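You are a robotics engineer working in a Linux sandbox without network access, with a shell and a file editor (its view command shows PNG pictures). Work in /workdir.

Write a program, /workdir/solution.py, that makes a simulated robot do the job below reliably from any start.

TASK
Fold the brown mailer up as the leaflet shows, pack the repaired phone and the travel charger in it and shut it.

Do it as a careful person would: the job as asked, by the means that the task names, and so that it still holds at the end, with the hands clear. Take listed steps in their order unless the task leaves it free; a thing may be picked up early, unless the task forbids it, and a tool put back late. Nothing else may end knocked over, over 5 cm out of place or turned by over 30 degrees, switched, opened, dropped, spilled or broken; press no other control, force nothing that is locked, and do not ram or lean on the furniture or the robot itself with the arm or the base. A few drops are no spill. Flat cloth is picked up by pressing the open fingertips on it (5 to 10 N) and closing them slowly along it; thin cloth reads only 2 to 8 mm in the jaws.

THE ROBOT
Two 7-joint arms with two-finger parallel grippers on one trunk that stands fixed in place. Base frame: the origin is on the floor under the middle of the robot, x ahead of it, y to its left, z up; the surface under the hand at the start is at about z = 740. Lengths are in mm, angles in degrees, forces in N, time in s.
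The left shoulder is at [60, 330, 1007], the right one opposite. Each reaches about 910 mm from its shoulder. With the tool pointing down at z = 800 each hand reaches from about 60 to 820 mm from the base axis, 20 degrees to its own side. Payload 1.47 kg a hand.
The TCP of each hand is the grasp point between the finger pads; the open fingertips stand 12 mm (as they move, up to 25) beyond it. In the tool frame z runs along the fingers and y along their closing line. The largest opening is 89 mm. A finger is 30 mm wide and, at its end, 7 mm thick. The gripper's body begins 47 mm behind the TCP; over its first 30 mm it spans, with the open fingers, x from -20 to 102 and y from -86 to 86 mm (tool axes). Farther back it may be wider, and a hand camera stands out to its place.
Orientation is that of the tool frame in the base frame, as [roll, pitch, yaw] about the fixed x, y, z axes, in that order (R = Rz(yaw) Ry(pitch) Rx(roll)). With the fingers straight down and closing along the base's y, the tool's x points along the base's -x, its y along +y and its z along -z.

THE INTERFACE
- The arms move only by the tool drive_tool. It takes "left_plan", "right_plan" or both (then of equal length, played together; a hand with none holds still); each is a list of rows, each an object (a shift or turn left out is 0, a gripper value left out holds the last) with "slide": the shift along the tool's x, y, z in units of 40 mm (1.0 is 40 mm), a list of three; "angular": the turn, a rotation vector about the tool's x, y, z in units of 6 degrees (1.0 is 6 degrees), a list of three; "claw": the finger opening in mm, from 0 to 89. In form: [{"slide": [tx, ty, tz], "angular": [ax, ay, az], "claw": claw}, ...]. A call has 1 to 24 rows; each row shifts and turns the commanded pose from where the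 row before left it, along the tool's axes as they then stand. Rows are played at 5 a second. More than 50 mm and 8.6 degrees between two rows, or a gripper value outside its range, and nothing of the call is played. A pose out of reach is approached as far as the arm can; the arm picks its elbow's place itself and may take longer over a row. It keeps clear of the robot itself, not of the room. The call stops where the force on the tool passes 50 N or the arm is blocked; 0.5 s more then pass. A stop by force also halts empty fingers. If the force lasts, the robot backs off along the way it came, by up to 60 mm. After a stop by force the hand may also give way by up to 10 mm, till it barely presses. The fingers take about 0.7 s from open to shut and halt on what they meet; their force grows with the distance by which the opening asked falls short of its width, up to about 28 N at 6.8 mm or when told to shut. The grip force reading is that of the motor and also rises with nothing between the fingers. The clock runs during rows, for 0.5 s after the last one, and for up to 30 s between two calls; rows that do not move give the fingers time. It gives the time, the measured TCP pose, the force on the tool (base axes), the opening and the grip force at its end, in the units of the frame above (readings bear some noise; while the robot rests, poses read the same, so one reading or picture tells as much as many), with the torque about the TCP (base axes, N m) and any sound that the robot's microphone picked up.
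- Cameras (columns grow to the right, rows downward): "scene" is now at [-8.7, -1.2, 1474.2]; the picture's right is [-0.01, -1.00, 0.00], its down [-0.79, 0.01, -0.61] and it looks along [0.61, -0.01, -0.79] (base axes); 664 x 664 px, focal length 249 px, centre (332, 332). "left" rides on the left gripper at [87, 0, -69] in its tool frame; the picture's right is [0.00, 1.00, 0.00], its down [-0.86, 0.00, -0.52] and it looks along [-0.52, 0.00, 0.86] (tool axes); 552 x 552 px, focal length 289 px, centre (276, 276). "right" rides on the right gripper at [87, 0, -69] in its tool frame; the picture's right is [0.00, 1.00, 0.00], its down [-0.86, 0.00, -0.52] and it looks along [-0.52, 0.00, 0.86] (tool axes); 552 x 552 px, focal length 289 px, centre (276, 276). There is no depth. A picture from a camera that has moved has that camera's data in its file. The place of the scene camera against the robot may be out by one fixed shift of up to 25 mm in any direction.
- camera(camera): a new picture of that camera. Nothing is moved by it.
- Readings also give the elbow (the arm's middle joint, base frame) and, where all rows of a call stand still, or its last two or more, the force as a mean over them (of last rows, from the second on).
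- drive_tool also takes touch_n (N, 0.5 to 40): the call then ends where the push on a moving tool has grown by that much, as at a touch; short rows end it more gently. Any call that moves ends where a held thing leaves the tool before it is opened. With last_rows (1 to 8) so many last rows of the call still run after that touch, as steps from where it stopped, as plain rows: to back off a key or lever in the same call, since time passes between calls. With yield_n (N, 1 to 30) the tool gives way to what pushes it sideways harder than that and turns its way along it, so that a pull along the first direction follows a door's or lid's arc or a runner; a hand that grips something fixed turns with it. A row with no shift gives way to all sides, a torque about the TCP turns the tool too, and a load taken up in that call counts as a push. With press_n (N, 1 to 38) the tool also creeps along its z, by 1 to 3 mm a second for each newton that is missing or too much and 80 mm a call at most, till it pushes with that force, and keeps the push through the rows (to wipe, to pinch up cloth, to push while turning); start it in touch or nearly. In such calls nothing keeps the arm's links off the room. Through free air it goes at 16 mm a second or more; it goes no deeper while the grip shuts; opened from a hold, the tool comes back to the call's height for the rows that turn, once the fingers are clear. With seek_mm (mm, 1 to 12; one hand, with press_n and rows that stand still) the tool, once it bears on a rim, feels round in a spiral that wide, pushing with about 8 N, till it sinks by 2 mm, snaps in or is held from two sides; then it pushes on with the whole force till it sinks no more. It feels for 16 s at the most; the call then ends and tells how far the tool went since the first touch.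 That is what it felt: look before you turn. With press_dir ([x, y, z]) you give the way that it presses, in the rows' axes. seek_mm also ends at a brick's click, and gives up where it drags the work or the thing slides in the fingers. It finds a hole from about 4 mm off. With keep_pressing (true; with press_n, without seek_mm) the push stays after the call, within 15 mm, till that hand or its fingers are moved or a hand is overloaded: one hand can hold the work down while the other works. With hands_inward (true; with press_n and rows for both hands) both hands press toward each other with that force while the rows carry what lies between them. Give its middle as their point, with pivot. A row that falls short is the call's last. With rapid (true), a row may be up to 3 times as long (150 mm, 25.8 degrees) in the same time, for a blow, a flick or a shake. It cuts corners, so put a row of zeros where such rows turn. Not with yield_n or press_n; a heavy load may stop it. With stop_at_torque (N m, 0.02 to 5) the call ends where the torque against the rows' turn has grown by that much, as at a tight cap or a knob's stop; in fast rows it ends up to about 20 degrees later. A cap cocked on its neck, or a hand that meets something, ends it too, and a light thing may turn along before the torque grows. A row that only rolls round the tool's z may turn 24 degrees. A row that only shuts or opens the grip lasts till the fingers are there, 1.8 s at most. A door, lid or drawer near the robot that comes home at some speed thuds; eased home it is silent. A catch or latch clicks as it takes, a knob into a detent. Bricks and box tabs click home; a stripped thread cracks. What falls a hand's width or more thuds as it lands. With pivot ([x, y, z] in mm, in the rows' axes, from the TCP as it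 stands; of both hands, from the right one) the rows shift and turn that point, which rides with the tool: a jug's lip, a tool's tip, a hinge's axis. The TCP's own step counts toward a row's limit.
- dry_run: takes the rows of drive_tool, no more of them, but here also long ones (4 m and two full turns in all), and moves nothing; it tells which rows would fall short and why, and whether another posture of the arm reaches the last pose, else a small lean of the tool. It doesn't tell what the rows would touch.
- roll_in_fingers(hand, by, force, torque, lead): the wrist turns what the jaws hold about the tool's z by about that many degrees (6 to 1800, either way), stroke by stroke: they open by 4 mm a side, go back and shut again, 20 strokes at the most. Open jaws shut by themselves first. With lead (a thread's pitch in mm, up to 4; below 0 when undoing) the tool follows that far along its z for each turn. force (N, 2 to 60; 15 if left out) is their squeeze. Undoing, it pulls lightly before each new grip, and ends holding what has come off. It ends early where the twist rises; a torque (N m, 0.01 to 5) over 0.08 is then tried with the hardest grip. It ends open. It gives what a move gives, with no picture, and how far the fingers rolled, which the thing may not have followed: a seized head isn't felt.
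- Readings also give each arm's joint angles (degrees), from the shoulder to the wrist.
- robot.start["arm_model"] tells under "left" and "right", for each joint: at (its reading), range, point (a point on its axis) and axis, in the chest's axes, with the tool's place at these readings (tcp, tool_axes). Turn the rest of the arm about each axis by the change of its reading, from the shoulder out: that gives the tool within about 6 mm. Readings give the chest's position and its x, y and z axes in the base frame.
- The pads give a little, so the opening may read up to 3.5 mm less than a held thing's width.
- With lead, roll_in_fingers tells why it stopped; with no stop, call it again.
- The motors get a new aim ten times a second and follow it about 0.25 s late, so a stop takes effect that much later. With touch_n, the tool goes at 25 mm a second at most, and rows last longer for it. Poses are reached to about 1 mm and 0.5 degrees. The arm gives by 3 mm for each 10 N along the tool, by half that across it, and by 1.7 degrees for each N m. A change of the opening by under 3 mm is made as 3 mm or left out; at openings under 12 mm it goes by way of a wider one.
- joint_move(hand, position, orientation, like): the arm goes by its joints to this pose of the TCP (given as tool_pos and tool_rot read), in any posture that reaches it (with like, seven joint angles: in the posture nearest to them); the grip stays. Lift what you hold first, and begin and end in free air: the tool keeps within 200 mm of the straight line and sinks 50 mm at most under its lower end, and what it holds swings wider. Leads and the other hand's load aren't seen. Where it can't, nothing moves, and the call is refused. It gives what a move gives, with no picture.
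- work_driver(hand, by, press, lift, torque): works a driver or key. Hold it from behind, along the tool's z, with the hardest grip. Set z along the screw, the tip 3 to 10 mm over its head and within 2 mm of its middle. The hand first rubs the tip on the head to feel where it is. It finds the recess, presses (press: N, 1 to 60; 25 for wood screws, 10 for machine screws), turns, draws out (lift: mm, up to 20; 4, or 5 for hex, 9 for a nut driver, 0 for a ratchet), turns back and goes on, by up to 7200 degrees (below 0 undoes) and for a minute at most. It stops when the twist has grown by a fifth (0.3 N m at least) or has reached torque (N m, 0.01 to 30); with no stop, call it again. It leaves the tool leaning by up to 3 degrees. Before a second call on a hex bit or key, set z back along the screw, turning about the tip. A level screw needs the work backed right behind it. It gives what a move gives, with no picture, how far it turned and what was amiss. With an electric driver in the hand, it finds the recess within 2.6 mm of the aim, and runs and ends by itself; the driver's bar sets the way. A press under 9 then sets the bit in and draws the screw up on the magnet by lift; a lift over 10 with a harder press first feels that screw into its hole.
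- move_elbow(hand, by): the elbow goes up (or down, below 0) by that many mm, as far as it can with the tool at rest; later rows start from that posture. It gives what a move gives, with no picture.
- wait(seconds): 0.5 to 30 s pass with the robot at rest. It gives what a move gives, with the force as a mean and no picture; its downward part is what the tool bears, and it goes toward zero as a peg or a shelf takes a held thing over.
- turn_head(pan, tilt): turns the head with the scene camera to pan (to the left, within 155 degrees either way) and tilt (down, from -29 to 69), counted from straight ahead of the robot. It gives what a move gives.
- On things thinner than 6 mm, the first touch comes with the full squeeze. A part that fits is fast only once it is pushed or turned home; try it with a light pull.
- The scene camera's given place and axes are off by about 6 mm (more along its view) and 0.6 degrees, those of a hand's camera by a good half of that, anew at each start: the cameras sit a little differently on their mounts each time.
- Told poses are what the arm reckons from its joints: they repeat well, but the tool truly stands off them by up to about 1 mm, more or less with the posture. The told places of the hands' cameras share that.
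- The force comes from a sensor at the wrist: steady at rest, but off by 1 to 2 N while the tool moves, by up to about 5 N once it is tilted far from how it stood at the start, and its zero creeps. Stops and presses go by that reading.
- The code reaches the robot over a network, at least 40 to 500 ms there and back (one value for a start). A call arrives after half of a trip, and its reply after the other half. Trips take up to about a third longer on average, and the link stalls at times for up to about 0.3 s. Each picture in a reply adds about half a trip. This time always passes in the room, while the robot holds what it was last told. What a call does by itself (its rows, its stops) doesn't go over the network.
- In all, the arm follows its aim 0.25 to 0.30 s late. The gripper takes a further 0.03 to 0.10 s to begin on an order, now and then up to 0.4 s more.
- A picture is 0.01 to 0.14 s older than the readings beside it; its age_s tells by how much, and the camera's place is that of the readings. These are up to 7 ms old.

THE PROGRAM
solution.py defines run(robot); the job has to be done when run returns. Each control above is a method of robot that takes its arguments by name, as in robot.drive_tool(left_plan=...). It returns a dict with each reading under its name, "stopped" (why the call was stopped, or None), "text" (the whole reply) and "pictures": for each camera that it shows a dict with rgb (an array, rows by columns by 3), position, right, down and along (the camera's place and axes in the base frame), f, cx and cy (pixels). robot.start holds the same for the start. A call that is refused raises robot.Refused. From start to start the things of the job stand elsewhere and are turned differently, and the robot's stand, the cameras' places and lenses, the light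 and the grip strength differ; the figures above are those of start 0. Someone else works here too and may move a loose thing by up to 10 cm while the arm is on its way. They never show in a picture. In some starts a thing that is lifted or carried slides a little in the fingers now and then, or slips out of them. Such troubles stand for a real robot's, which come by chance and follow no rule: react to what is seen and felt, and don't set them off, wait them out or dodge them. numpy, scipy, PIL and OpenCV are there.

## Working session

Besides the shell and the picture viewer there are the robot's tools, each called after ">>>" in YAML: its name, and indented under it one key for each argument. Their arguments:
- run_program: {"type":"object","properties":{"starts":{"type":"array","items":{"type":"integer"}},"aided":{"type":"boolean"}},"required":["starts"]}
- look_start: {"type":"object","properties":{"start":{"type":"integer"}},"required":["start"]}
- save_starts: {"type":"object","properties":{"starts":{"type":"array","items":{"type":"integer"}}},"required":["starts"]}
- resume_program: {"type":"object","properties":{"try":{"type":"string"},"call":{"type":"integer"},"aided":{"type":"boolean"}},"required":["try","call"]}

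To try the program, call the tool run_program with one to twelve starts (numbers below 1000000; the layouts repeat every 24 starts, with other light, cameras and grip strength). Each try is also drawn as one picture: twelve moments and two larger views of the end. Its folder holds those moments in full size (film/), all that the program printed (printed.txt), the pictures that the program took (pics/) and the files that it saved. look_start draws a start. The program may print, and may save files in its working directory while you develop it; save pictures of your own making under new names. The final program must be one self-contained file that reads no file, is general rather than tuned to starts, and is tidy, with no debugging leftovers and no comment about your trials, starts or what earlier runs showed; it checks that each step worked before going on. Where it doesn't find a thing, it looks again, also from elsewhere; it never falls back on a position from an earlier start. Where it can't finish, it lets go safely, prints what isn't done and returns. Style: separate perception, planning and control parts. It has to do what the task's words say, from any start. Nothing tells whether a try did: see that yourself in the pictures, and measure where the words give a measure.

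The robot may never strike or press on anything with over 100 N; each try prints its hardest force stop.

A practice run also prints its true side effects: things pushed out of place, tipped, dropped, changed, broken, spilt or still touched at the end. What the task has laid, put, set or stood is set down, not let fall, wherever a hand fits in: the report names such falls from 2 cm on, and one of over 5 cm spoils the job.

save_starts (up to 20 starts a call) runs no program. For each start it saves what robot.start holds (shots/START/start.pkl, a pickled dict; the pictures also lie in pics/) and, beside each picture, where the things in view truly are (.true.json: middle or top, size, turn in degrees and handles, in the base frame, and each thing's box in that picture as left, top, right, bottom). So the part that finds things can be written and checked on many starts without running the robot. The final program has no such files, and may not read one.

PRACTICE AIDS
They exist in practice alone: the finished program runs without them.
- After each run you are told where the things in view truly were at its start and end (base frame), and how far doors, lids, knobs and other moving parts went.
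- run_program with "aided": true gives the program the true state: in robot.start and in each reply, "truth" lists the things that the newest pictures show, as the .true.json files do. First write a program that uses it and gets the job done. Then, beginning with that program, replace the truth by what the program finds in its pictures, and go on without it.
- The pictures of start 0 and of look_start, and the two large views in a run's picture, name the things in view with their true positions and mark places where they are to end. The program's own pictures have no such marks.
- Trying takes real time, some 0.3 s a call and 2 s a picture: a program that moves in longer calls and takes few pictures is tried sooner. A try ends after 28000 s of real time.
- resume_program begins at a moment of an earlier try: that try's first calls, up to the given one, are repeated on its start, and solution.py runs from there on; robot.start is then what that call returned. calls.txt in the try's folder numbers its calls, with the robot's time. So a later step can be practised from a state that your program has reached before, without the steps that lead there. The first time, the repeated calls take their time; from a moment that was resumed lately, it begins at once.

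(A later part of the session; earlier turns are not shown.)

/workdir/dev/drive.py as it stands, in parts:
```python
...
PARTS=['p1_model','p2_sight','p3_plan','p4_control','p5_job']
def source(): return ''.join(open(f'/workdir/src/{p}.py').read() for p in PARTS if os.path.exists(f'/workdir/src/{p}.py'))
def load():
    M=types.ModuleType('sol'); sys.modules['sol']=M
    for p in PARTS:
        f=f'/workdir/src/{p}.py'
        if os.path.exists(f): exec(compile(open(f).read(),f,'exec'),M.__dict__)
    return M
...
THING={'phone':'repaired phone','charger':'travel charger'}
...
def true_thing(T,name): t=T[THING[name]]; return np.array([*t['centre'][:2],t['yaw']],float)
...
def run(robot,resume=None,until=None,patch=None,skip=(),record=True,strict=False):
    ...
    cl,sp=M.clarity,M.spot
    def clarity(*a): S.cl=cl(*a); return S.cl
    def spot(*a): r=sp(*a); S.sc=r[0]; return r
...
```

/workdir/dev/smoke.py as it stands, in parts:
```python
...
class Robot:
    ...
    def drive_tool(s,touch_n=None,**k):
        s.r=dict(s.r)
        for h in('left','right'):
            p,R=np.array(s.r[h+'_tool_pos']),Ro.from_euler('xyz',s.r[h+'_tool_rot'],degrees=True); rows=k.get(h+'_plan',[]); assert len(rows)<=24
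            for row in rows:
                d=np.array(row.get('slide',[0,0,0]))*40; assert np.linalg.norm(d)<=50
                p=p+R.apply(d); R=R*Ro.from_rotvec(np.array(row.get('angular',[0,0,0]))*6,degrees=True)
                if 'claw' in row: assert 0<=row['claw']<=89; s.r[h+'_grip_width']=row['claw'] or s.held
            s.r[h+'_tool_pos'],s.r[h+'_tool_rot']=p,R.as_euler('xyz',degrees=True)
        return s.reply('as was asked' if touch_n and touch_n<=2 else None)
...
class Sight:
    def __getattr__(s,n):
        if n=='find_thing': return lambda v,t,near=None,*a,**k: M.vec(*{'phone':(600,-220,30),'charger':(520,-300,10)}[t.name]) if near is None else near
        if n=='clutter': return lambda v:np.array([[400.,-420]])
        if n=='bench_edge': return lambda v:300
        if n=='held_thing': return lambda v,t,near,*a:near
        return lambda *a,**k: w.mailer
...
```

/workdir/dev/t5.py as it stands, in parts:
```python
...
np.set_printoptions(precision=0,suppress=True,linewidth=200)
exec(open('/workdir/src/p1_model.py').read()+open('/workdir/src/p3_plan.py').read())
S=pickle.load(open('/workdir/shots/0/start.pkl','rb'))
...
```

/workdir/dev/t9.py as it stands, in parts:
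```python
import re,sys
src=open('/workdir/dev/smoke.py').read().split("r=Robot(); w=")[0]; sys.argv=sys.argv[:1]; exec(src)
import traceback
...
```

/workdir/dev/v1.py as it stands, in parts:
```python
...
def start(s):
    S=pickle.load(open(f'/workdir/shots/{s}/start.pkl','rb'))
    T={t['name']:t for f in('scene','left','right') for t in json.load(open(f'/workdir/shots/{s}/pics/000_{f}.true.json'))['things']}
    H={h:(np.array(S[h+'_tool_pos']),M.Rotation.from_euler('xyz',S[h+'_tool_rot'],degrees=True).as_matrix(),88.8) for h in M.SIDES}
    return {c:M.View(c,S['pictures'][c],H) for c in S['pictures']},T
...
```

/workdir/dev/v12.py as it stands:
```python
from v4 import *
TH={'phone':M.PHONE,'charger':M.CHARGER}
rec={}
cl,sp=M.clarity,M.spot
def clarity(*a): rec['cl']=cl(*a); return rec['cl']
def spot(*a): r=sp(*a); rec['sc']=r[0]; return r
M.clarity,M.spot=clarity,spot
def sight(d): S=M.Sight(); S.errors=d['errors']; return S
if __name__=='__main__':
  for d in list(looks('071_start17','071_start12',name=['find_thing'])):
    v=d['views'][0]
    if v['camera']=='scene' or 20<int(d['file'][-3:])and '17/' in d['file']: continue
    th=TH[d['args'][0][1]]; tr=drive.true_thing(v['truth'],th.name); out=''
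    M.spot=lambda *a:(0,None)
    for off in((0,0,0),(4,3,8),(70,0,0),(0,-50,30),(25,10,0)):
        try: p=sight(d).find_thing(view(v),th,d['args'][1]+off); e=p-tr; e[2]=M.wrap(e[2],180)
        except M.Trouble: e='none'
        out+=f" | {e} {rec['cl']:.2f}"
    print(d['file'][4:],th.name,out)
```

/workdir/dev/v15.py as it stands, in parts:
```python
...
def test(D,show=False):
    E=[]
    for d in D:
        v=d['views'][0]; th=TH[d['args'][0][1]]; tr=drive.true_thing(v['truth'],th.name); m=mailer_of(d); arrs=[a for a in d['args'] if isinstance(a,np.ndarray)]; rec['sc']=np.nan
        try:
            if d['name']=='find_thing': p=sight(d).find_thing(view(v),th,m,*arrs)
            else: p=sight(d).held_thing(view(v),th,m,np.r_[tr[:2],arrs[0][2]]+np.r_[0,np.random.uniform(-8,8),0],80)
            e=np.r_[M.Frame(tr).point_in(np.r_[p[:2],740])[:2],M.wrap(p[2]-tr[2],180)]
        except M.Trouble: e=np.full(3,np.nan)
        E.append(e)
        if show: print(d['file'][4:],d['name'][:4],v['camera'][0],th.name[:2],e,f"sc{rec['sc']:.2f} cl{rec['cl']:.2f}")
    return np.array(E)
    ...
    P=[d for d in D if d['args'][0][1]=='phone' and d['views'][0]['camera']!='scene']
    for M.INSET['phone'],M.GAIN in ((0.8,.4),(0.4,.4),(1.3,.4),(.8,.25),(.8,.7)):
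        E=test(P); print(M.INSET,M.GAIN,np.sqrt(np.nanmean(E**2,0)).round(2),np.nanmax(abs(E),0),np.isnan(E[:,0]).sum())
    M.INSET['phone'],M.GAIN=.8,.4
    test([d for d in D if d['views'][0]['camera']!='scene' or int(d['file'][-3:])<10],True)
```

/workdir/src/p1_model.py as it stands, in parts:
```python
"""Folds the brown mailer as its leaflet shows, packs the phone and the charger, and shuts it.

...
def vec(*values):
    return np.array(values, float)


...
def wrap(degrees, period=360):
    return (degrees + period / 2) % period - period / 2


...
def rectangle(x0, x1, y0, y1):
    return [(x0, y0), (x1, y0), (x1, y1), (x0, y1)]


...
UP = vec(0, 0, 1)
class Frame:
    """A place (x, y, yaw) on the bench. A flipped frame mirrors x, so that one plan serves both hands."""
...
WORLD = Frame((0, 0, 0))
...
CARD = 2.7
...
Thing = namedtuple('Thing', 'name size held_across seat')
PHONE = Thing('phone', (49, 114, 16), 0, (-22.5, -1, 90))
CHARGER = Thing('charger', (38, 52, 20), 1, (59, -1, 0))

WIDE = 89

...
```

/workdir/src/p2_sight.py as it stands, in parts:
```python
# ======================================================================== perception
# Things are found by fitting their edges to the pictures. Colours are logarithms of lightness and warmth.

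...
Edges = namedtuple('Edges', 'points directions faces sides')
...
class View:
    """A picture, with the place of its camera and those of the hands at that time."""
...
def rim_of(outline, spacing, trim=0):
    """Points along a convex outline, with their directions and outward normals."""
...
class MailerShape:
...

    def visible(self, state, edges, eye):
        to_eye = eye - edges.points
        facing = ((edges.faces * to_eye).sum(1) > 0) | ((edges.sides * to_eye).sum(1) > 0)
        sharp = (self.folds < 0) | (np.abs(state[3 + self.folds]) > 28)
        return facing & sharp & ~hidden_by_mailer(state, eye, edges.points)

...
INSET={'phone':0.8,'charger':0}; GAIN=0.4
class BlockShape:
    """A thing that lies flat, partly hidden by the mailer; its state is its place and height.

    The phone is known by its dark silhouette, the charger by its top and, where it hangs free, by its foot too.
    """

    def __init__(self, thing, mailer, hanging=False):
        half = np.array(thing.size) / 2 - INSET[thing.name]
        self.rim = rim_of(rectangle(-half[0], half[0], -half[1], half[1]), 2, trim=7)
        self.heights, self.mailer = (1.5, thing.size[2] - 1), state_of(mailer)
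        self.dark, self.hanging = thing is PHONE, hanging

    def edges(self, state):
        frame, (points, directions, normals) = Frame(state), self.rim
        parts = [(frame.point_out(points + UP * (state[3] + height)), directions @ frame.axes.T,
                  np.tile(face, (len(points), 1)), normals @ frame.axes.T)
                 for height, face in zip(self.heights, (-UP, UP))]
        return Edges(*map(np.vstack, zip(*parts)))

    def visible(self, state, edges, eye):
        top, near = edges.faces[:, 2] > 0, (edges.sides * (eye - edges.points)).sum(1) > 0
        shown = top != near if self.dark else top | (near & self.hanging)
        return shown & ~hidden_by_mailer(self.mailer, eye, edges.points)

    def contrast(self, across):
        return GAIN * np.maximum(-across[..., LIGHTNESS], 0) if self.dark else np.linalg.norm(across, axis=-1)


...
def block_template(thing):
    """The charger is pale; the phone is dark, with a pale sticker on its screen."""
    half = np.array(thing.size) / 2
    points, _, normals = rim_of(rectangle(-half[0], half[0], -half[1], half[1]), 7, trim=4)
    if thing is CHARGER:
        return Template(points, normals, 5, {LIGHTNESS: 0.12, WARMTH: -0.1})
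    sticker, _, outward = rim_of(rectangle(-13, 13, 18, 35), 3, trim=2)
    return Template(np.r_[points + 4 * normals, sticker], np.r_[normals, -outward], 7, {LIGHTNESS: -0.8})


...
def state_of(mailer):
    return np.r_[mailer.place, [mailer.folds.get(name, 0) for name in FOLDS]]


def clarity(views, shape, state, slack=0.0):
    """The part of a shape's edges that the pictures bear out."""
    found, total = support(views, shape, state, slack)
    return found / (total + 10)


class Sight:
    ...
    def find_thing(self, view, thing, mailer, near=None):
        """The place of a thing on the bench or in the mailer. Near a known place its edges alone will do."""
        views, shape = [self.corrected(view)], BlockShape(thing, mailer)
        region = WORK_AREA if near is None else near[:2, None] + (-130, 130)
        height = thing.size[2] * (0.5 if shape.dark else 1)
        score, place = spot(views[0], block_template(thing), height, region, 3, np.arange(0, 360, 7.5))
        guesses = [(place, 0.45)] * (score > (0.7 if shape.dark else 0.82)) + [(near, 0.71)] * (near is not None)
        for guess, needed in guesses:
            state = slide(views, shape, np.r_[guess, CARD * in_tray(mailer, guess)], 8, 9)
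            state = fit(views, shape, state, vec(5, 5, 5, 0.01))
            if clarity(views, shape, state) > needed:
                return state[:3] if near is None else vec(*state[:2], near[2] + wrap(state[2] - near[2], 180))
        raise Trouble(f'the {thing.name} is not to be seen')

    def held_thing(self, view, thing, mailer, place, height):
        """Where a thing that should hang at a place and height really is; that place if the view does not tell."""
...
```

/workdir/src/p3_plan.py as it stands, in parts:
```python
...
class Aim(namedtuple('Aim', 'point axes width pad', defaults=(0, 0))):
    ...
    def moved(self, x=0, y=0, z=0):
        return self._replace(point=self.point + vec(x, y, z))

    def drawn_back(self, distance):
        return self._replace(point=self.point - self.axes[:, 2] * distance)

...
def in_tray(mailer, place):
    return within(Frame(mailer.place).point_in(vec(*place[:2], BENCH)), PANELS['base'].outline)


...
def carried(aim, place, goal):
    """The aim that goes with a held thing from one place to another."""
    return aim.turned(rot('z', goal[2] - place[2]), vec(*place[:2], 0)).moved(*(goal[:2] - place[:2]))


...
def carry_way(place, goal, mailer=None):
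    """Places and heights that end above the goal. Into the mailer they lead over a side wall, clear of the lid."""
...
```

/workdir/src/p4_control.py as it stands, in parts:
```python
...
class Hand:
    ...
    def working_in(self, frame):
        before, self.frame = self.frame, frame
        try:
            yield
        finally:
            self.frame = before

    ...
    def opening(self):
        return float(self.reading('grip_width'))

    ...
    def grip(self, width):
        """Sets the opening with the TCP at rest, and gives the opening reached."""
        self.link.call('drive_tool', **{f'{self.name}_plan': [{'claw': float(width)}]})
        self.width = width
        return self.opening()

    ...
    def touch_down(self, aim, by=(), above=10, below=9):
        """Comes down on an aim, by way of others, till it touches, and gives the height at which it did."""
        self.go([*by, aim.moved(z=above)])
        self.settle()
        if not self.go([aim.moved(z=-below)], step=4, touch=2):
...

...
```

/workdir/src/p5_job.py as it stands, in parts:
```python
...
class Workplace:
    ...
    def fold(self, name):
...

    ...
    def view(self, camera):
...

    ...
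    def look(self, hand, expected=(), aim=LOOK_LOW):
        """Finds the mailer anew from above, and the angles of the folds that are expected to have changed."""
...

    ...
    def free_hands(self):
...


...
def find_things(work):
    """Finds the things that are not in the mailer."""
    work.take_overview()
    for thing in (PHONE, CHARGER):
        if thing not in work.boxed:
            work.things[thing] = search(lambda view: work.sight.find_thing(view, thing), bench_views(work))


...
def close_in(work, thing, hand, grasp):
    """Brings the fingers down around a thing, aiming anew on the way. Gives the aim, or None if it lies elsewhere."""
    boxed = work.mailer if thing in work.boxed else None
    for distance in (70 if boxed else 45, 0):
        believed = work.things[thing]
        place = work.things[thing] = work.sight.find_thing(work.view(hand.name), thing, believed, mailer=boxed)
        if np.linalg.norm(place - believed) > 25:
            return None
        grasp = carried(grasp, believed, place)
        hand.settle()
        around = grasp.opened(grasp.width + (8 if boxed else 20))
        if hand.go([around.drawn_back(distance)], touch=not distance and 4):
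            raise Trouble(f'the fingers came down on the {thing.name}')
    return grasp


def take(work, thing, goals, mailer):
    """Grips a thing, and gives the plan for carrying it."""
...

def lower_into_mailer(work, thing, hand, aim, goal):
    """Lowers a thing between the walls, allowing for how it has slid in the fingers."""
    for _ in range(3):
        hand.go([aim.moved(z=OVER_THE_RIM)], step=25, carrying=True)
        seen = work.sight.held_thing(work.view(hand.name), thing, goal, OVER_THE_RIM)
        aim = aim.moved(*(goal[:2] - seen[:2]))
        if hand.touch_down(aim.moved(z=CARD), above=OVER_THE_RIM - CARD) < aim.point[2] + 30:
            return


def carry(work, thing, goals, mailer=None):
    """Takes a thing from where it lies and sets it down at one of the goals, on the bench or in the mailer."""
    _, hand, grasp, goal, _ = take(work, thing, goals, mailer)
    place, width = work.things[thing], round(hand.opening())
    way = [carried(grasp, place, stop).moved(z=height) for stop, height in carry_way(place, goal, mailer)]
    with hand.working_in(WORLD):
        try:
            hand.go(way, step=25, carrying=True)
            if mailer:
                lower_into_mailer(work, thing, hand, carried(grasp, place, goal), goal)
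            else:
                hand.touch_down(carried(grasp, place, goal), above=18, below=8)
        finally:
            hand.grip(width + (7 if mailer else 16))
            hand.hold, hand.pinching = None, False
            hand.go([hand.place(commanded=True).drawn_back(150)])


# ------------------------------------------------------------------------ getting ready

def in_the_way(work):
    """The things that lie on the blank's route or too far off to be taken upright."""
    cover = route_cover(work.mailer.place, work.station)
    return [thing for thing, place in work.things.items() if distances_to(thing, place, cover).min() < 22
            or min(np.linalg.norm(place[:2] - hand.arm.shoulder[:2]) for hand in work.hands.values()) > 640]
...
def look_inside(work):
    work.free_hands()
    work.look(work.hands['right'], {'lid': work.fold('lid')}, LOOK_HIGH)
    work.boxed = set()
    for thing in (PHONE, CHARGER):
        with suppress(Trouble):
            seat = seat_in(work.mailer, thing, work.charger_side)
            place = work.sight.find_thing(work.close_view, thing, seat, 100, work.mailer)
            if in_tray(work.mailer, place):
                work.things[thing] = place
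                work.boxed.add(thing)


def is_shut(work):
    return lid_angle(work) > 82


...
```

View /workdir/dev/a.png

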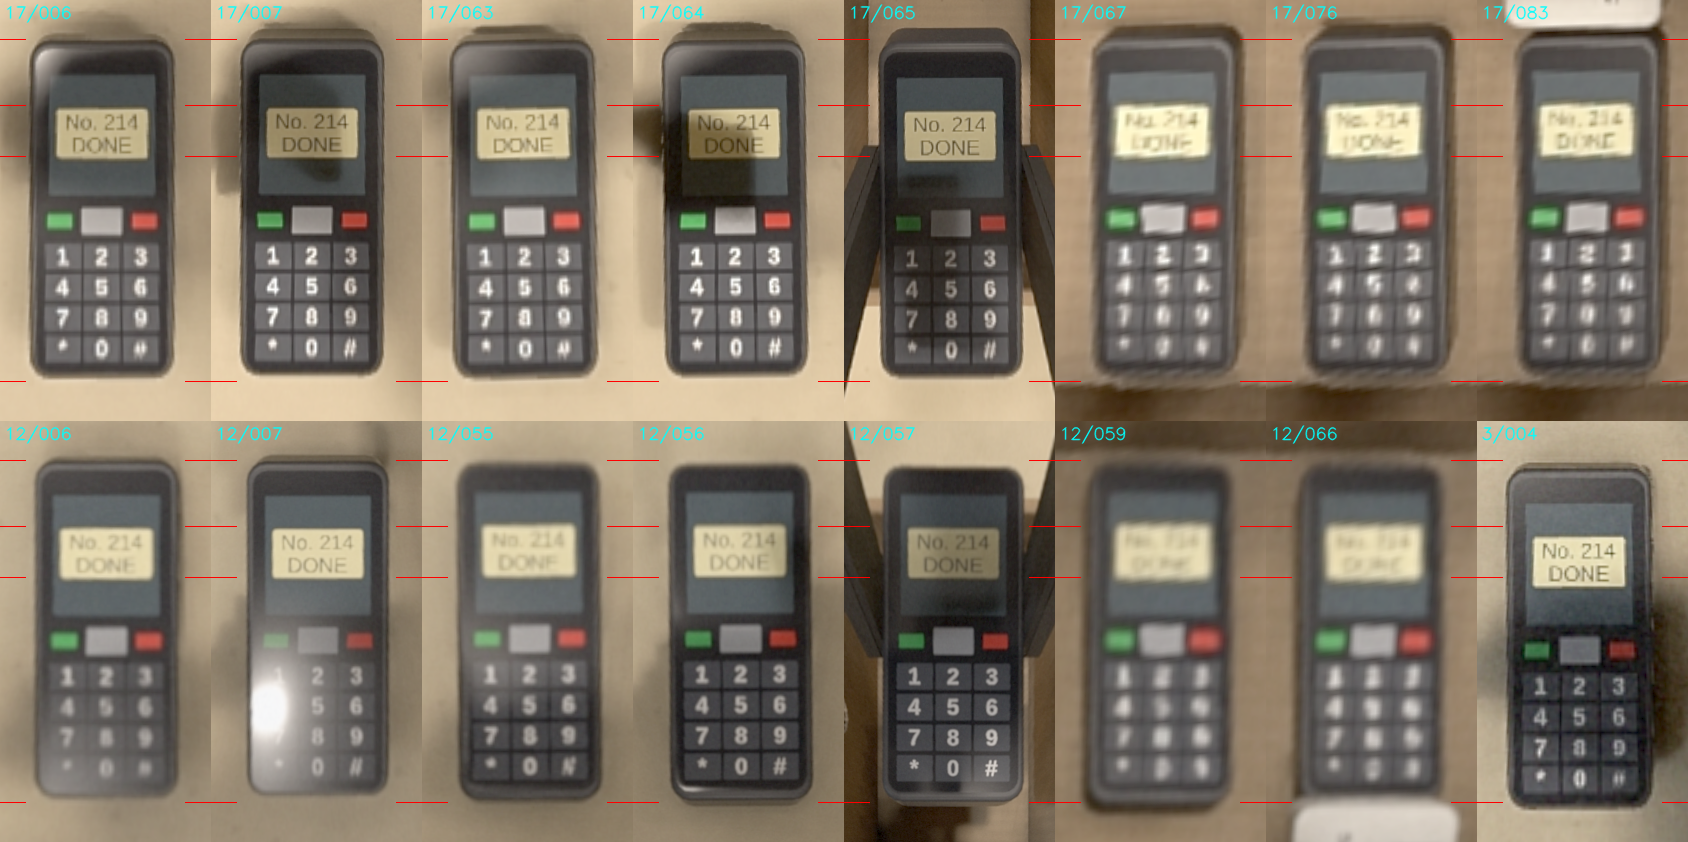

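```bash
cd /workdir; python - <<'E'
def edit(p):
    global s,path
    path=p; s=open(p).read()
def rep(a,b,n=1):
    global s
    assert s.count(a)==n,(a,s.count(a)); s=s.replace(a,b); open(path,'w').write(s)
edit('src/p2_sight.py')
a=s.index("INSET={"); b=s.index("    def visible(self, state, edges, eye):\n        top, near")
rep(s[a:b],'''GAIN=.5
class BlockShape:
    """A thing that lies flat, partly hidden by the mailer; its state is its place and height.

    The phone shows its dark silhouette and its sticker; the charger its top and, while it hangs, its foot.
    """

    def __init__(self, thing, mailer, hanging=False):
        self.dark, self.hanging, self.mailer = thing is PHONE, hanging, state_of(mailer)
        half, height = np.array(thing.size) / 2 - 0.5 * self.dark, thing.size[2]
        points, directions, sides = rim_of(rectangle(-half[0], half[0], -half[1], half[1]), 2, trim=7)
        ups = np.tile(UP, (len(points), 1))
        parts = [(points + ups * 1.5, directions, -ups, sides), (points + ups * (height - 1), directions, ups, sides)]
        if self.dark:
            points, directions, sides = rim_of(STICKER, 1, trim=2)
            parts.append((points + UP * height, -directions, np.tile(UP, (len(points), 1)), 0 * sides))
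        self.own_edges = Edges(*map(np.vstack, zip(*parts)))

    def edges(self, state):
        frame = Frame(state)
        points, *others = (part @ frame.axes.T for part in self.own_edges)
        return Edges(frame.origin + points + UP * state[3], *others)

''')
rep("sticker, _, outward = rim_of(rectangle(-13, 13, 18, 35), 3, trim=2)","sticker, _, outward = rim_of(rectangle(-13, 13, 18, 35), 3, trim=2)")
rep('''                return state[:3] if near is None else vec(*state[:2], near[2] + wrap(state[2] - near[2], 180))
''','''                yaw = state[2] if near is None else near[2] + wrap(state[2] - near[2], 360 if shape.dark else 180)
                return vec(*state[:2], yaw)
''')
edit('src/p1_model.py')
rep("CHARGER = Thing('charger', (38, 52, 20), 1, (59, -1, 0))\n","CHARGER = Thing('charger', (38, 52, 20), 1, (59, -1, 0))\nSTICKER = rectangle(-15.2, 15.2, 17.4, 34.2)\n")
edit('src/p5_job.py')
rep("work.sight.find_thing(view, thing), bench_views","work.sight.find_thing(view, thing, work.mailer), bench_views")
rep('''    boxed = work.mailer if thing in work.boxed else None
''','''    boxed = in_tray(work.mailer, work.things[thing])
''')
rep("work.sight.find_thing(work.view(hand.name), thing, believed, mailer=boxed)","work.sight.find_thing(work.view(hand.name), thing, work.mailer, believed)")
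a=s.index("def lower_into_mailer("); b=s.index("# ------------------------------------------------------------------------ getting ready")
rep(s[a:b],'''def lower_into_mailer(work, thing, hand, aim, goal):
    """Lowers a thing between the walls, allowing for how it has slid in the fingers. True if it reached the floor."""
    for trust in (1, 1, 0):
        seen = work.sight.held_thing(work.view(hand.name), thing, work.mailer, goal, OVER_THE_RIM)
        over_seat = aim.moved(*(goal[:2] - seen[:2]) * trust, CARD)
        if hand.touch_down(over_seat, above=OVER_THE_RIM - CARD) < aim.point[2] + 30:
            return True
        hand.go([aim.moved(z=OVER_THE_RIM)], step=25, carrying=True)
    return False


def carry(work, thing, goals, mailer=None):
    """Takes a thing from where it lies and sets it down at one of the goals, on the bench or in the mailer."""
    _, hand, grasp, goal, _ = take(work, thing, goals, mailer)
    place, width = work.things[thing], round(hand.opening())
    way = [carried(grasp, place, stop).moved(z=height) for stop, height in carry_way(place, goal, mailer)]
    work.boxed.discard(thing)
    with hand.working_in(WORLD):
        try:
            hand.go(way, step=25, carrying=True)
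            if not mailer:
                hand.touch_down(carried(grasp, place, goal), above=18, below=8)
            elif lower_into_mailer(work, thing, hand, carried(grasp, place, goal), goal):
                work.things[thing] = goal
                work.boxed.add(thing)
            else:
                hand.touch_down(grasp, by=way[::-1], above=LOW)
        finally:
            hand.grip(width + (7 if mailer else 16))
            hand.hold, hand.pinching = None, False
            hand.go([hand.place(commanded=True).drawn_back(150)])


''')
a=s.index("    work.boxed = set()\n    for thing in (PHONE, CHARGER):\n        with suppress"); b=s.index("def is_shut(")
rep(s[a:b],'''    set_down, work.boxed = work.boxed, set()
    for thing in set_down:
        with suppress(Trouble):
            work.things[thing] = work.sight.find_thing(work.close_view, thing, work.mailer, work.things[thing])
            work.boxed.add(thing)


''')
edit('dev/drive.py')
rep("def clarity(*a): S.cl=cl(*a); return S.cl","def clarity(*a,**k): S.cl=cl(*a,**k); return S.cl")
edit('dev/smoke.py')
rep("lambda v,t,near=None,*a,**k: M.vec","lambda v,t,m,near=None: M.vec")
rep("lambda v,t,near,*a:near","lambda v,t,m,near,*a:near")
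edit('dev/v15.py')
rep("arrs=[a for a in d['args'] if isinstance(a,np.ndarray)];","arrs=[np.r_[a[:2],tr[2]+M.wrap(a[2]-tr[2],180)] for a in d['args'] if isinstance(a,np.ndarray)];")
rep("for M.INSET['phone'],M.GAIN in ((0.8,.4),(0.4,.4),(1.3,.4),(.8,.25),(.8,.7)):","for M.GAIN in (.25,.4,.6,1):")
rep("print(M.INSET,M.GAIN","print(M.GAIN")
rep("M.INSET['phone'],M.GAIN=.8,.4","M.GAIN=.5")
rep("[d for d in D if d['views'][0]['camera']!='scene' or int(d['file'][-3:])<10]","[d for d in D if d['args'][0][1]=='phone' and (d['views'][0]['camera']!='scene' or int(d['file'][-3:])<10)]")
E
cd dev; python v15.py
```

```text
0.25 [0.9 0.7 0.3] [1.6 1.8 0.6] 0
0.4 [0.9 0.7 0.3] [1.6 1.9 0.6] 0
0.6 [0.9 0.7 0.3] [1.6 1.9 0.6] 0
1 [0.9 0.7 0.3] [1.6 1.9 0.6] 0
start17/004 find s ph [-0.9  1.6  0.4] sc0.93 cl0.84
start17/006 find r ph [-1.1 -0.1 -0. ] sc0.93 cl0.87
start17/007 find r ph [-1.4  0.2 -0.1] sc0.94 cl0.93
start17/008 find s ph [-1.7  2.2  0.7] sc0.94 cl0.84
start17/063 find r ph [-1.3 -0.2  0.6] sc0.94 cl0.85
start17/064 find r ph [-1.1 -0.   0.5] sc0.92 cl0.85
start17/065 held r ph [ 0.3 -1.2  0.3] scnan cl0.88
start17/067 find r ph [0.9 0.8 0.4] sc0.76 cl0.88
start17/076 find r ph [0.9 1.  0.5] sc0.75 cl0.88
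start17/083 find r ph [1.6 0.9 0.4] sc0.78 cl0.86
start12/004 find s ph [ 2.4  1.5 -0.2] sc0.89 cl0.85
start12/006 find r ph [ 0.4  0.  -0.4] sc0.88 cl0.88
start12/007 find r ph [ 0.4  0.2 -0.1] sc0.76 cl0.90
start12/008 find s ph [2.  1.2 0.3] sc0.90 cl0.85
start12/055 find r ph [0.6 1.  0.4] sc0.92 cl0.90
start12/056 find r ph [0.6 0.9 0.4] sc0.95 cl0.92
start12/057 held r ph [ 1.2  1.9 -0.1] scnan cl0.80
start12/059 find r ph [ 0.5  0.6 -0.2] sc0.78 cl0.87
start12/066 find r ph [ 0.5  0.3 -0.2] sc0.79 cl0.80
start12/004 find s ph [ 1.9  1.5 -0.1] sc0.90 cl0.85
start12/006 find r ph [ 0.8 -0.1 -0.4] sc0.88 cl0.88
start12/007 find r ph [ 0.7 -0.1 -0.1] sc0.75 cl0.90
start12/008 find s ph [2.2 2.  0.9] sc0.85 cl0.84
start12/011 find r ph [0.8 0.2 0.1] sc0.91 cl0.88
start12/012 find r ph [ 0.6 -0.2  0.1] sc0.76 cl0.91
```

```bash
cd /workdir; cat > dev/ed.py <<'E'
"""Small helper for exact replacements in the sources."""
class Ed:
    def __init__(s,p): s.p=p if p[0]=='/' else '/workdir/'+(f'src/{p}.py' if p[0]=='p' else p); s.t=open(s.p).read()
    def __call__(s,a,b,n=1):
        assert s.t.count(a)==n,(a,s.t.count(a)); s.t=s.t.replace(a,b); open(s.p,'w').write(s.t); return s
    def between(s,a,b,new):
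        i=s.t.index(a); j=s.t.index(b,i); return s(s.t[i:j],new)
E
cd dev; python - <<'E'
from ed import Ed
e=Ed('p2_sight'); e("GAIN=.5\n","")("return GAIN * np.maximum(","return 0.5 * np.maximum(")("rim_of(rectangle(-13, 13, 18, 35), 3, trim=2)","rim_of(STICKER * vec(0.85, 1), 3, trim=2)")
e=Ed('p5_job'); e('''    work.free_hands()
    work.look(work.hands['right'], {'lid': work.fold('lid')}, LOOK_HIGH)
    set_down, work.boxed = work.boxed, set()
''','''    set_down, work.boxed = work.boxed, set()
    work.free_hands()
    work.look(work.hands['right'], {'lid': work.fold('lid')}, LOOK_HIGH)
''')
E
cat > v16.py <<'E'
from v15 import *
import json
lo=[]
for k in range(24):
    st=pickle.load(open(f'/workdir/shots/{k}/start.pkl','rb')); pic=st['pictures']['scene']
    T=json.load(open(glob.glob(f'/workdir/shots/{k}/pics/*scene.true.json')[0])); T=T if isinstance(T,list) else T.get('things') or list(T.values())[0]; T={t['name'].replace('brown mailer ',''):t for t in T}
    hands={h:(np.array(st[h+'_tool_pos']),M.Rotation.from_euler('xyz',st[h+'_tool_rot'],degrees=True).as_matrix(),89) for h in('left','right')}
    V=M.View('scene',pic,hands); out=f'{k} '
    for th in(M.PHONE,M.CHARGER):
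        if drive.THING[th.name] not in T: out+='| hidden'; continue
        try: p=M.Sight().find_thing(V,th,M.Mailer(M.vec(0,2000,0),{})); e=p-drive.true_thing(T,th.name); e[2]=M.wrap(e[2],360 if th is M.PHONE else 180)
        except M.Trouble: e='none'
        out+=f"| {e} sc{rec['sc']:.2f} cl{rec['cl']:.2f} "
    print(out)
E
python v16.py; python smoke.py
```

```text
0 | [-3.1  2.3 -0.4] sc0.93 cl0.83 | none sc0.68 cl0.83 
1 | [13.  -4.5 -0.1] sc0.95 cl0.84 | [16.3 -8.3  2.5] sc0.96 cl0.58 
2 | [19.7 -8.3 -0.2] sc0.95 cl0.86 | [25.1 -4.1  1.7] sc0.97 cl0.62 
3 | [ 9.  -8.5  0.1] sc0.94 cl0.84 | [17.6 -3.1 -3.4] sc0.99 cl0.56 
4 | none sc0.60 cl0.56 | none sc0.81 cl0.56 
5 | none sc0.65 cl0.56 | [26.8  9.9  2.5] sc1.00 cl0.64 
6 | [16.9  4.9 -0.3] sc0.87 cl0.82 | [13.9  4.6  1.9] sc0.99 cl0.61 
7 | [ 7.4 10.2  0.8] sc0.94 cl0.85 | [ 5.4 11.5 -2.1] sc0.98 cl0.64 
8 | [ 10.5 -16.6  -0. ] sc0.97 cl0.85 | [ 12.9 -21.6  -5.3] sc0.99 cl0.57 
9 | [  0.7 -14.9  -0.3] sc0.77 cl0.79 | [  1.5 -13.8   3.6] sc0.98 cl0.59 
10 | [ 8.5 -5.3  0.1] sc0.95 cl0.87 | [11.5 -3.8  4.4] sc0.98 cl0.61 
11 | [5.8 3.2 1.2] sc0.97 cl0.87 | [12.   2.6 -2. ] sc0.96 cl0.62 
12 | [25.5 -3.2  0.8] sc0.87 cl0.84 | [24.   0.6  1.3] sc0.96 cl0.61 
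13 | [26.5 -3.5  0.4] sc0.85 cl0.82 | [30.1 -2.5  5.7] sc0.99 cl0.56 
14 | [ 2.  -2.4  1. ] sc0.97 cl0.87 | [ 4.2 -2.5 -1. ] sc0.98 cl0.64 
15 | [ 20.4 -19.3  -0.7] sc0.91 cl0.85 | [ 16.4 -22.3  -2.2] sc0.96 cl0.61 
16 | [ 18.2 -12.7  -0.6] sc0.93 cl0.83 | [ 22.7 -15.3  -3.6] sc0.97 cl0.57 
17 | [14.5 27.7  0.6] sc0.91 cl0.84 | [18.5 27.   0.1] sc0.99 cl0.62 
18 | [2.9 4.5 1.8] sc0.94 cl0.82 | [ 0.7  6.6 -7.3] sc0.99 cl0.58 
19 | [12.4 -0.8 -0.2] sc0.95 cl0.87 | [13.  -1.5 -0.6] sc0.98 cl0.62 
20 | [ 5.4  3.2 -0.2] sc0.97 cl0.82 | [6.1 0.1 1. ] sc0.98 cl0.57 
21 | [-2.2  4.1 -1.5] sc0.91 cl0.81 | [-1.3  3.3  1.7] sc0.97 cl0.56 
22 | [ 5.7 -7.5 -0.9] sc0.91 cl0.85 | [ 7.5 -9.6  3. ] sc0.99 cl0.61 
23 | [  4.9 -15.9  -0.5] sc0.95 cl0.85 | [  8.3 -17.1  -7.6] sc0.99 cl0.59 
undefined: []
12 35 0 12   trouble in loosen the back wall : the finger did not find the edge of the card
53 55   trouble in loosen the front wall : the finger did not find the edge of the card
42 19 43 38 17 59 52 38 43 34 34 34 = 620
```

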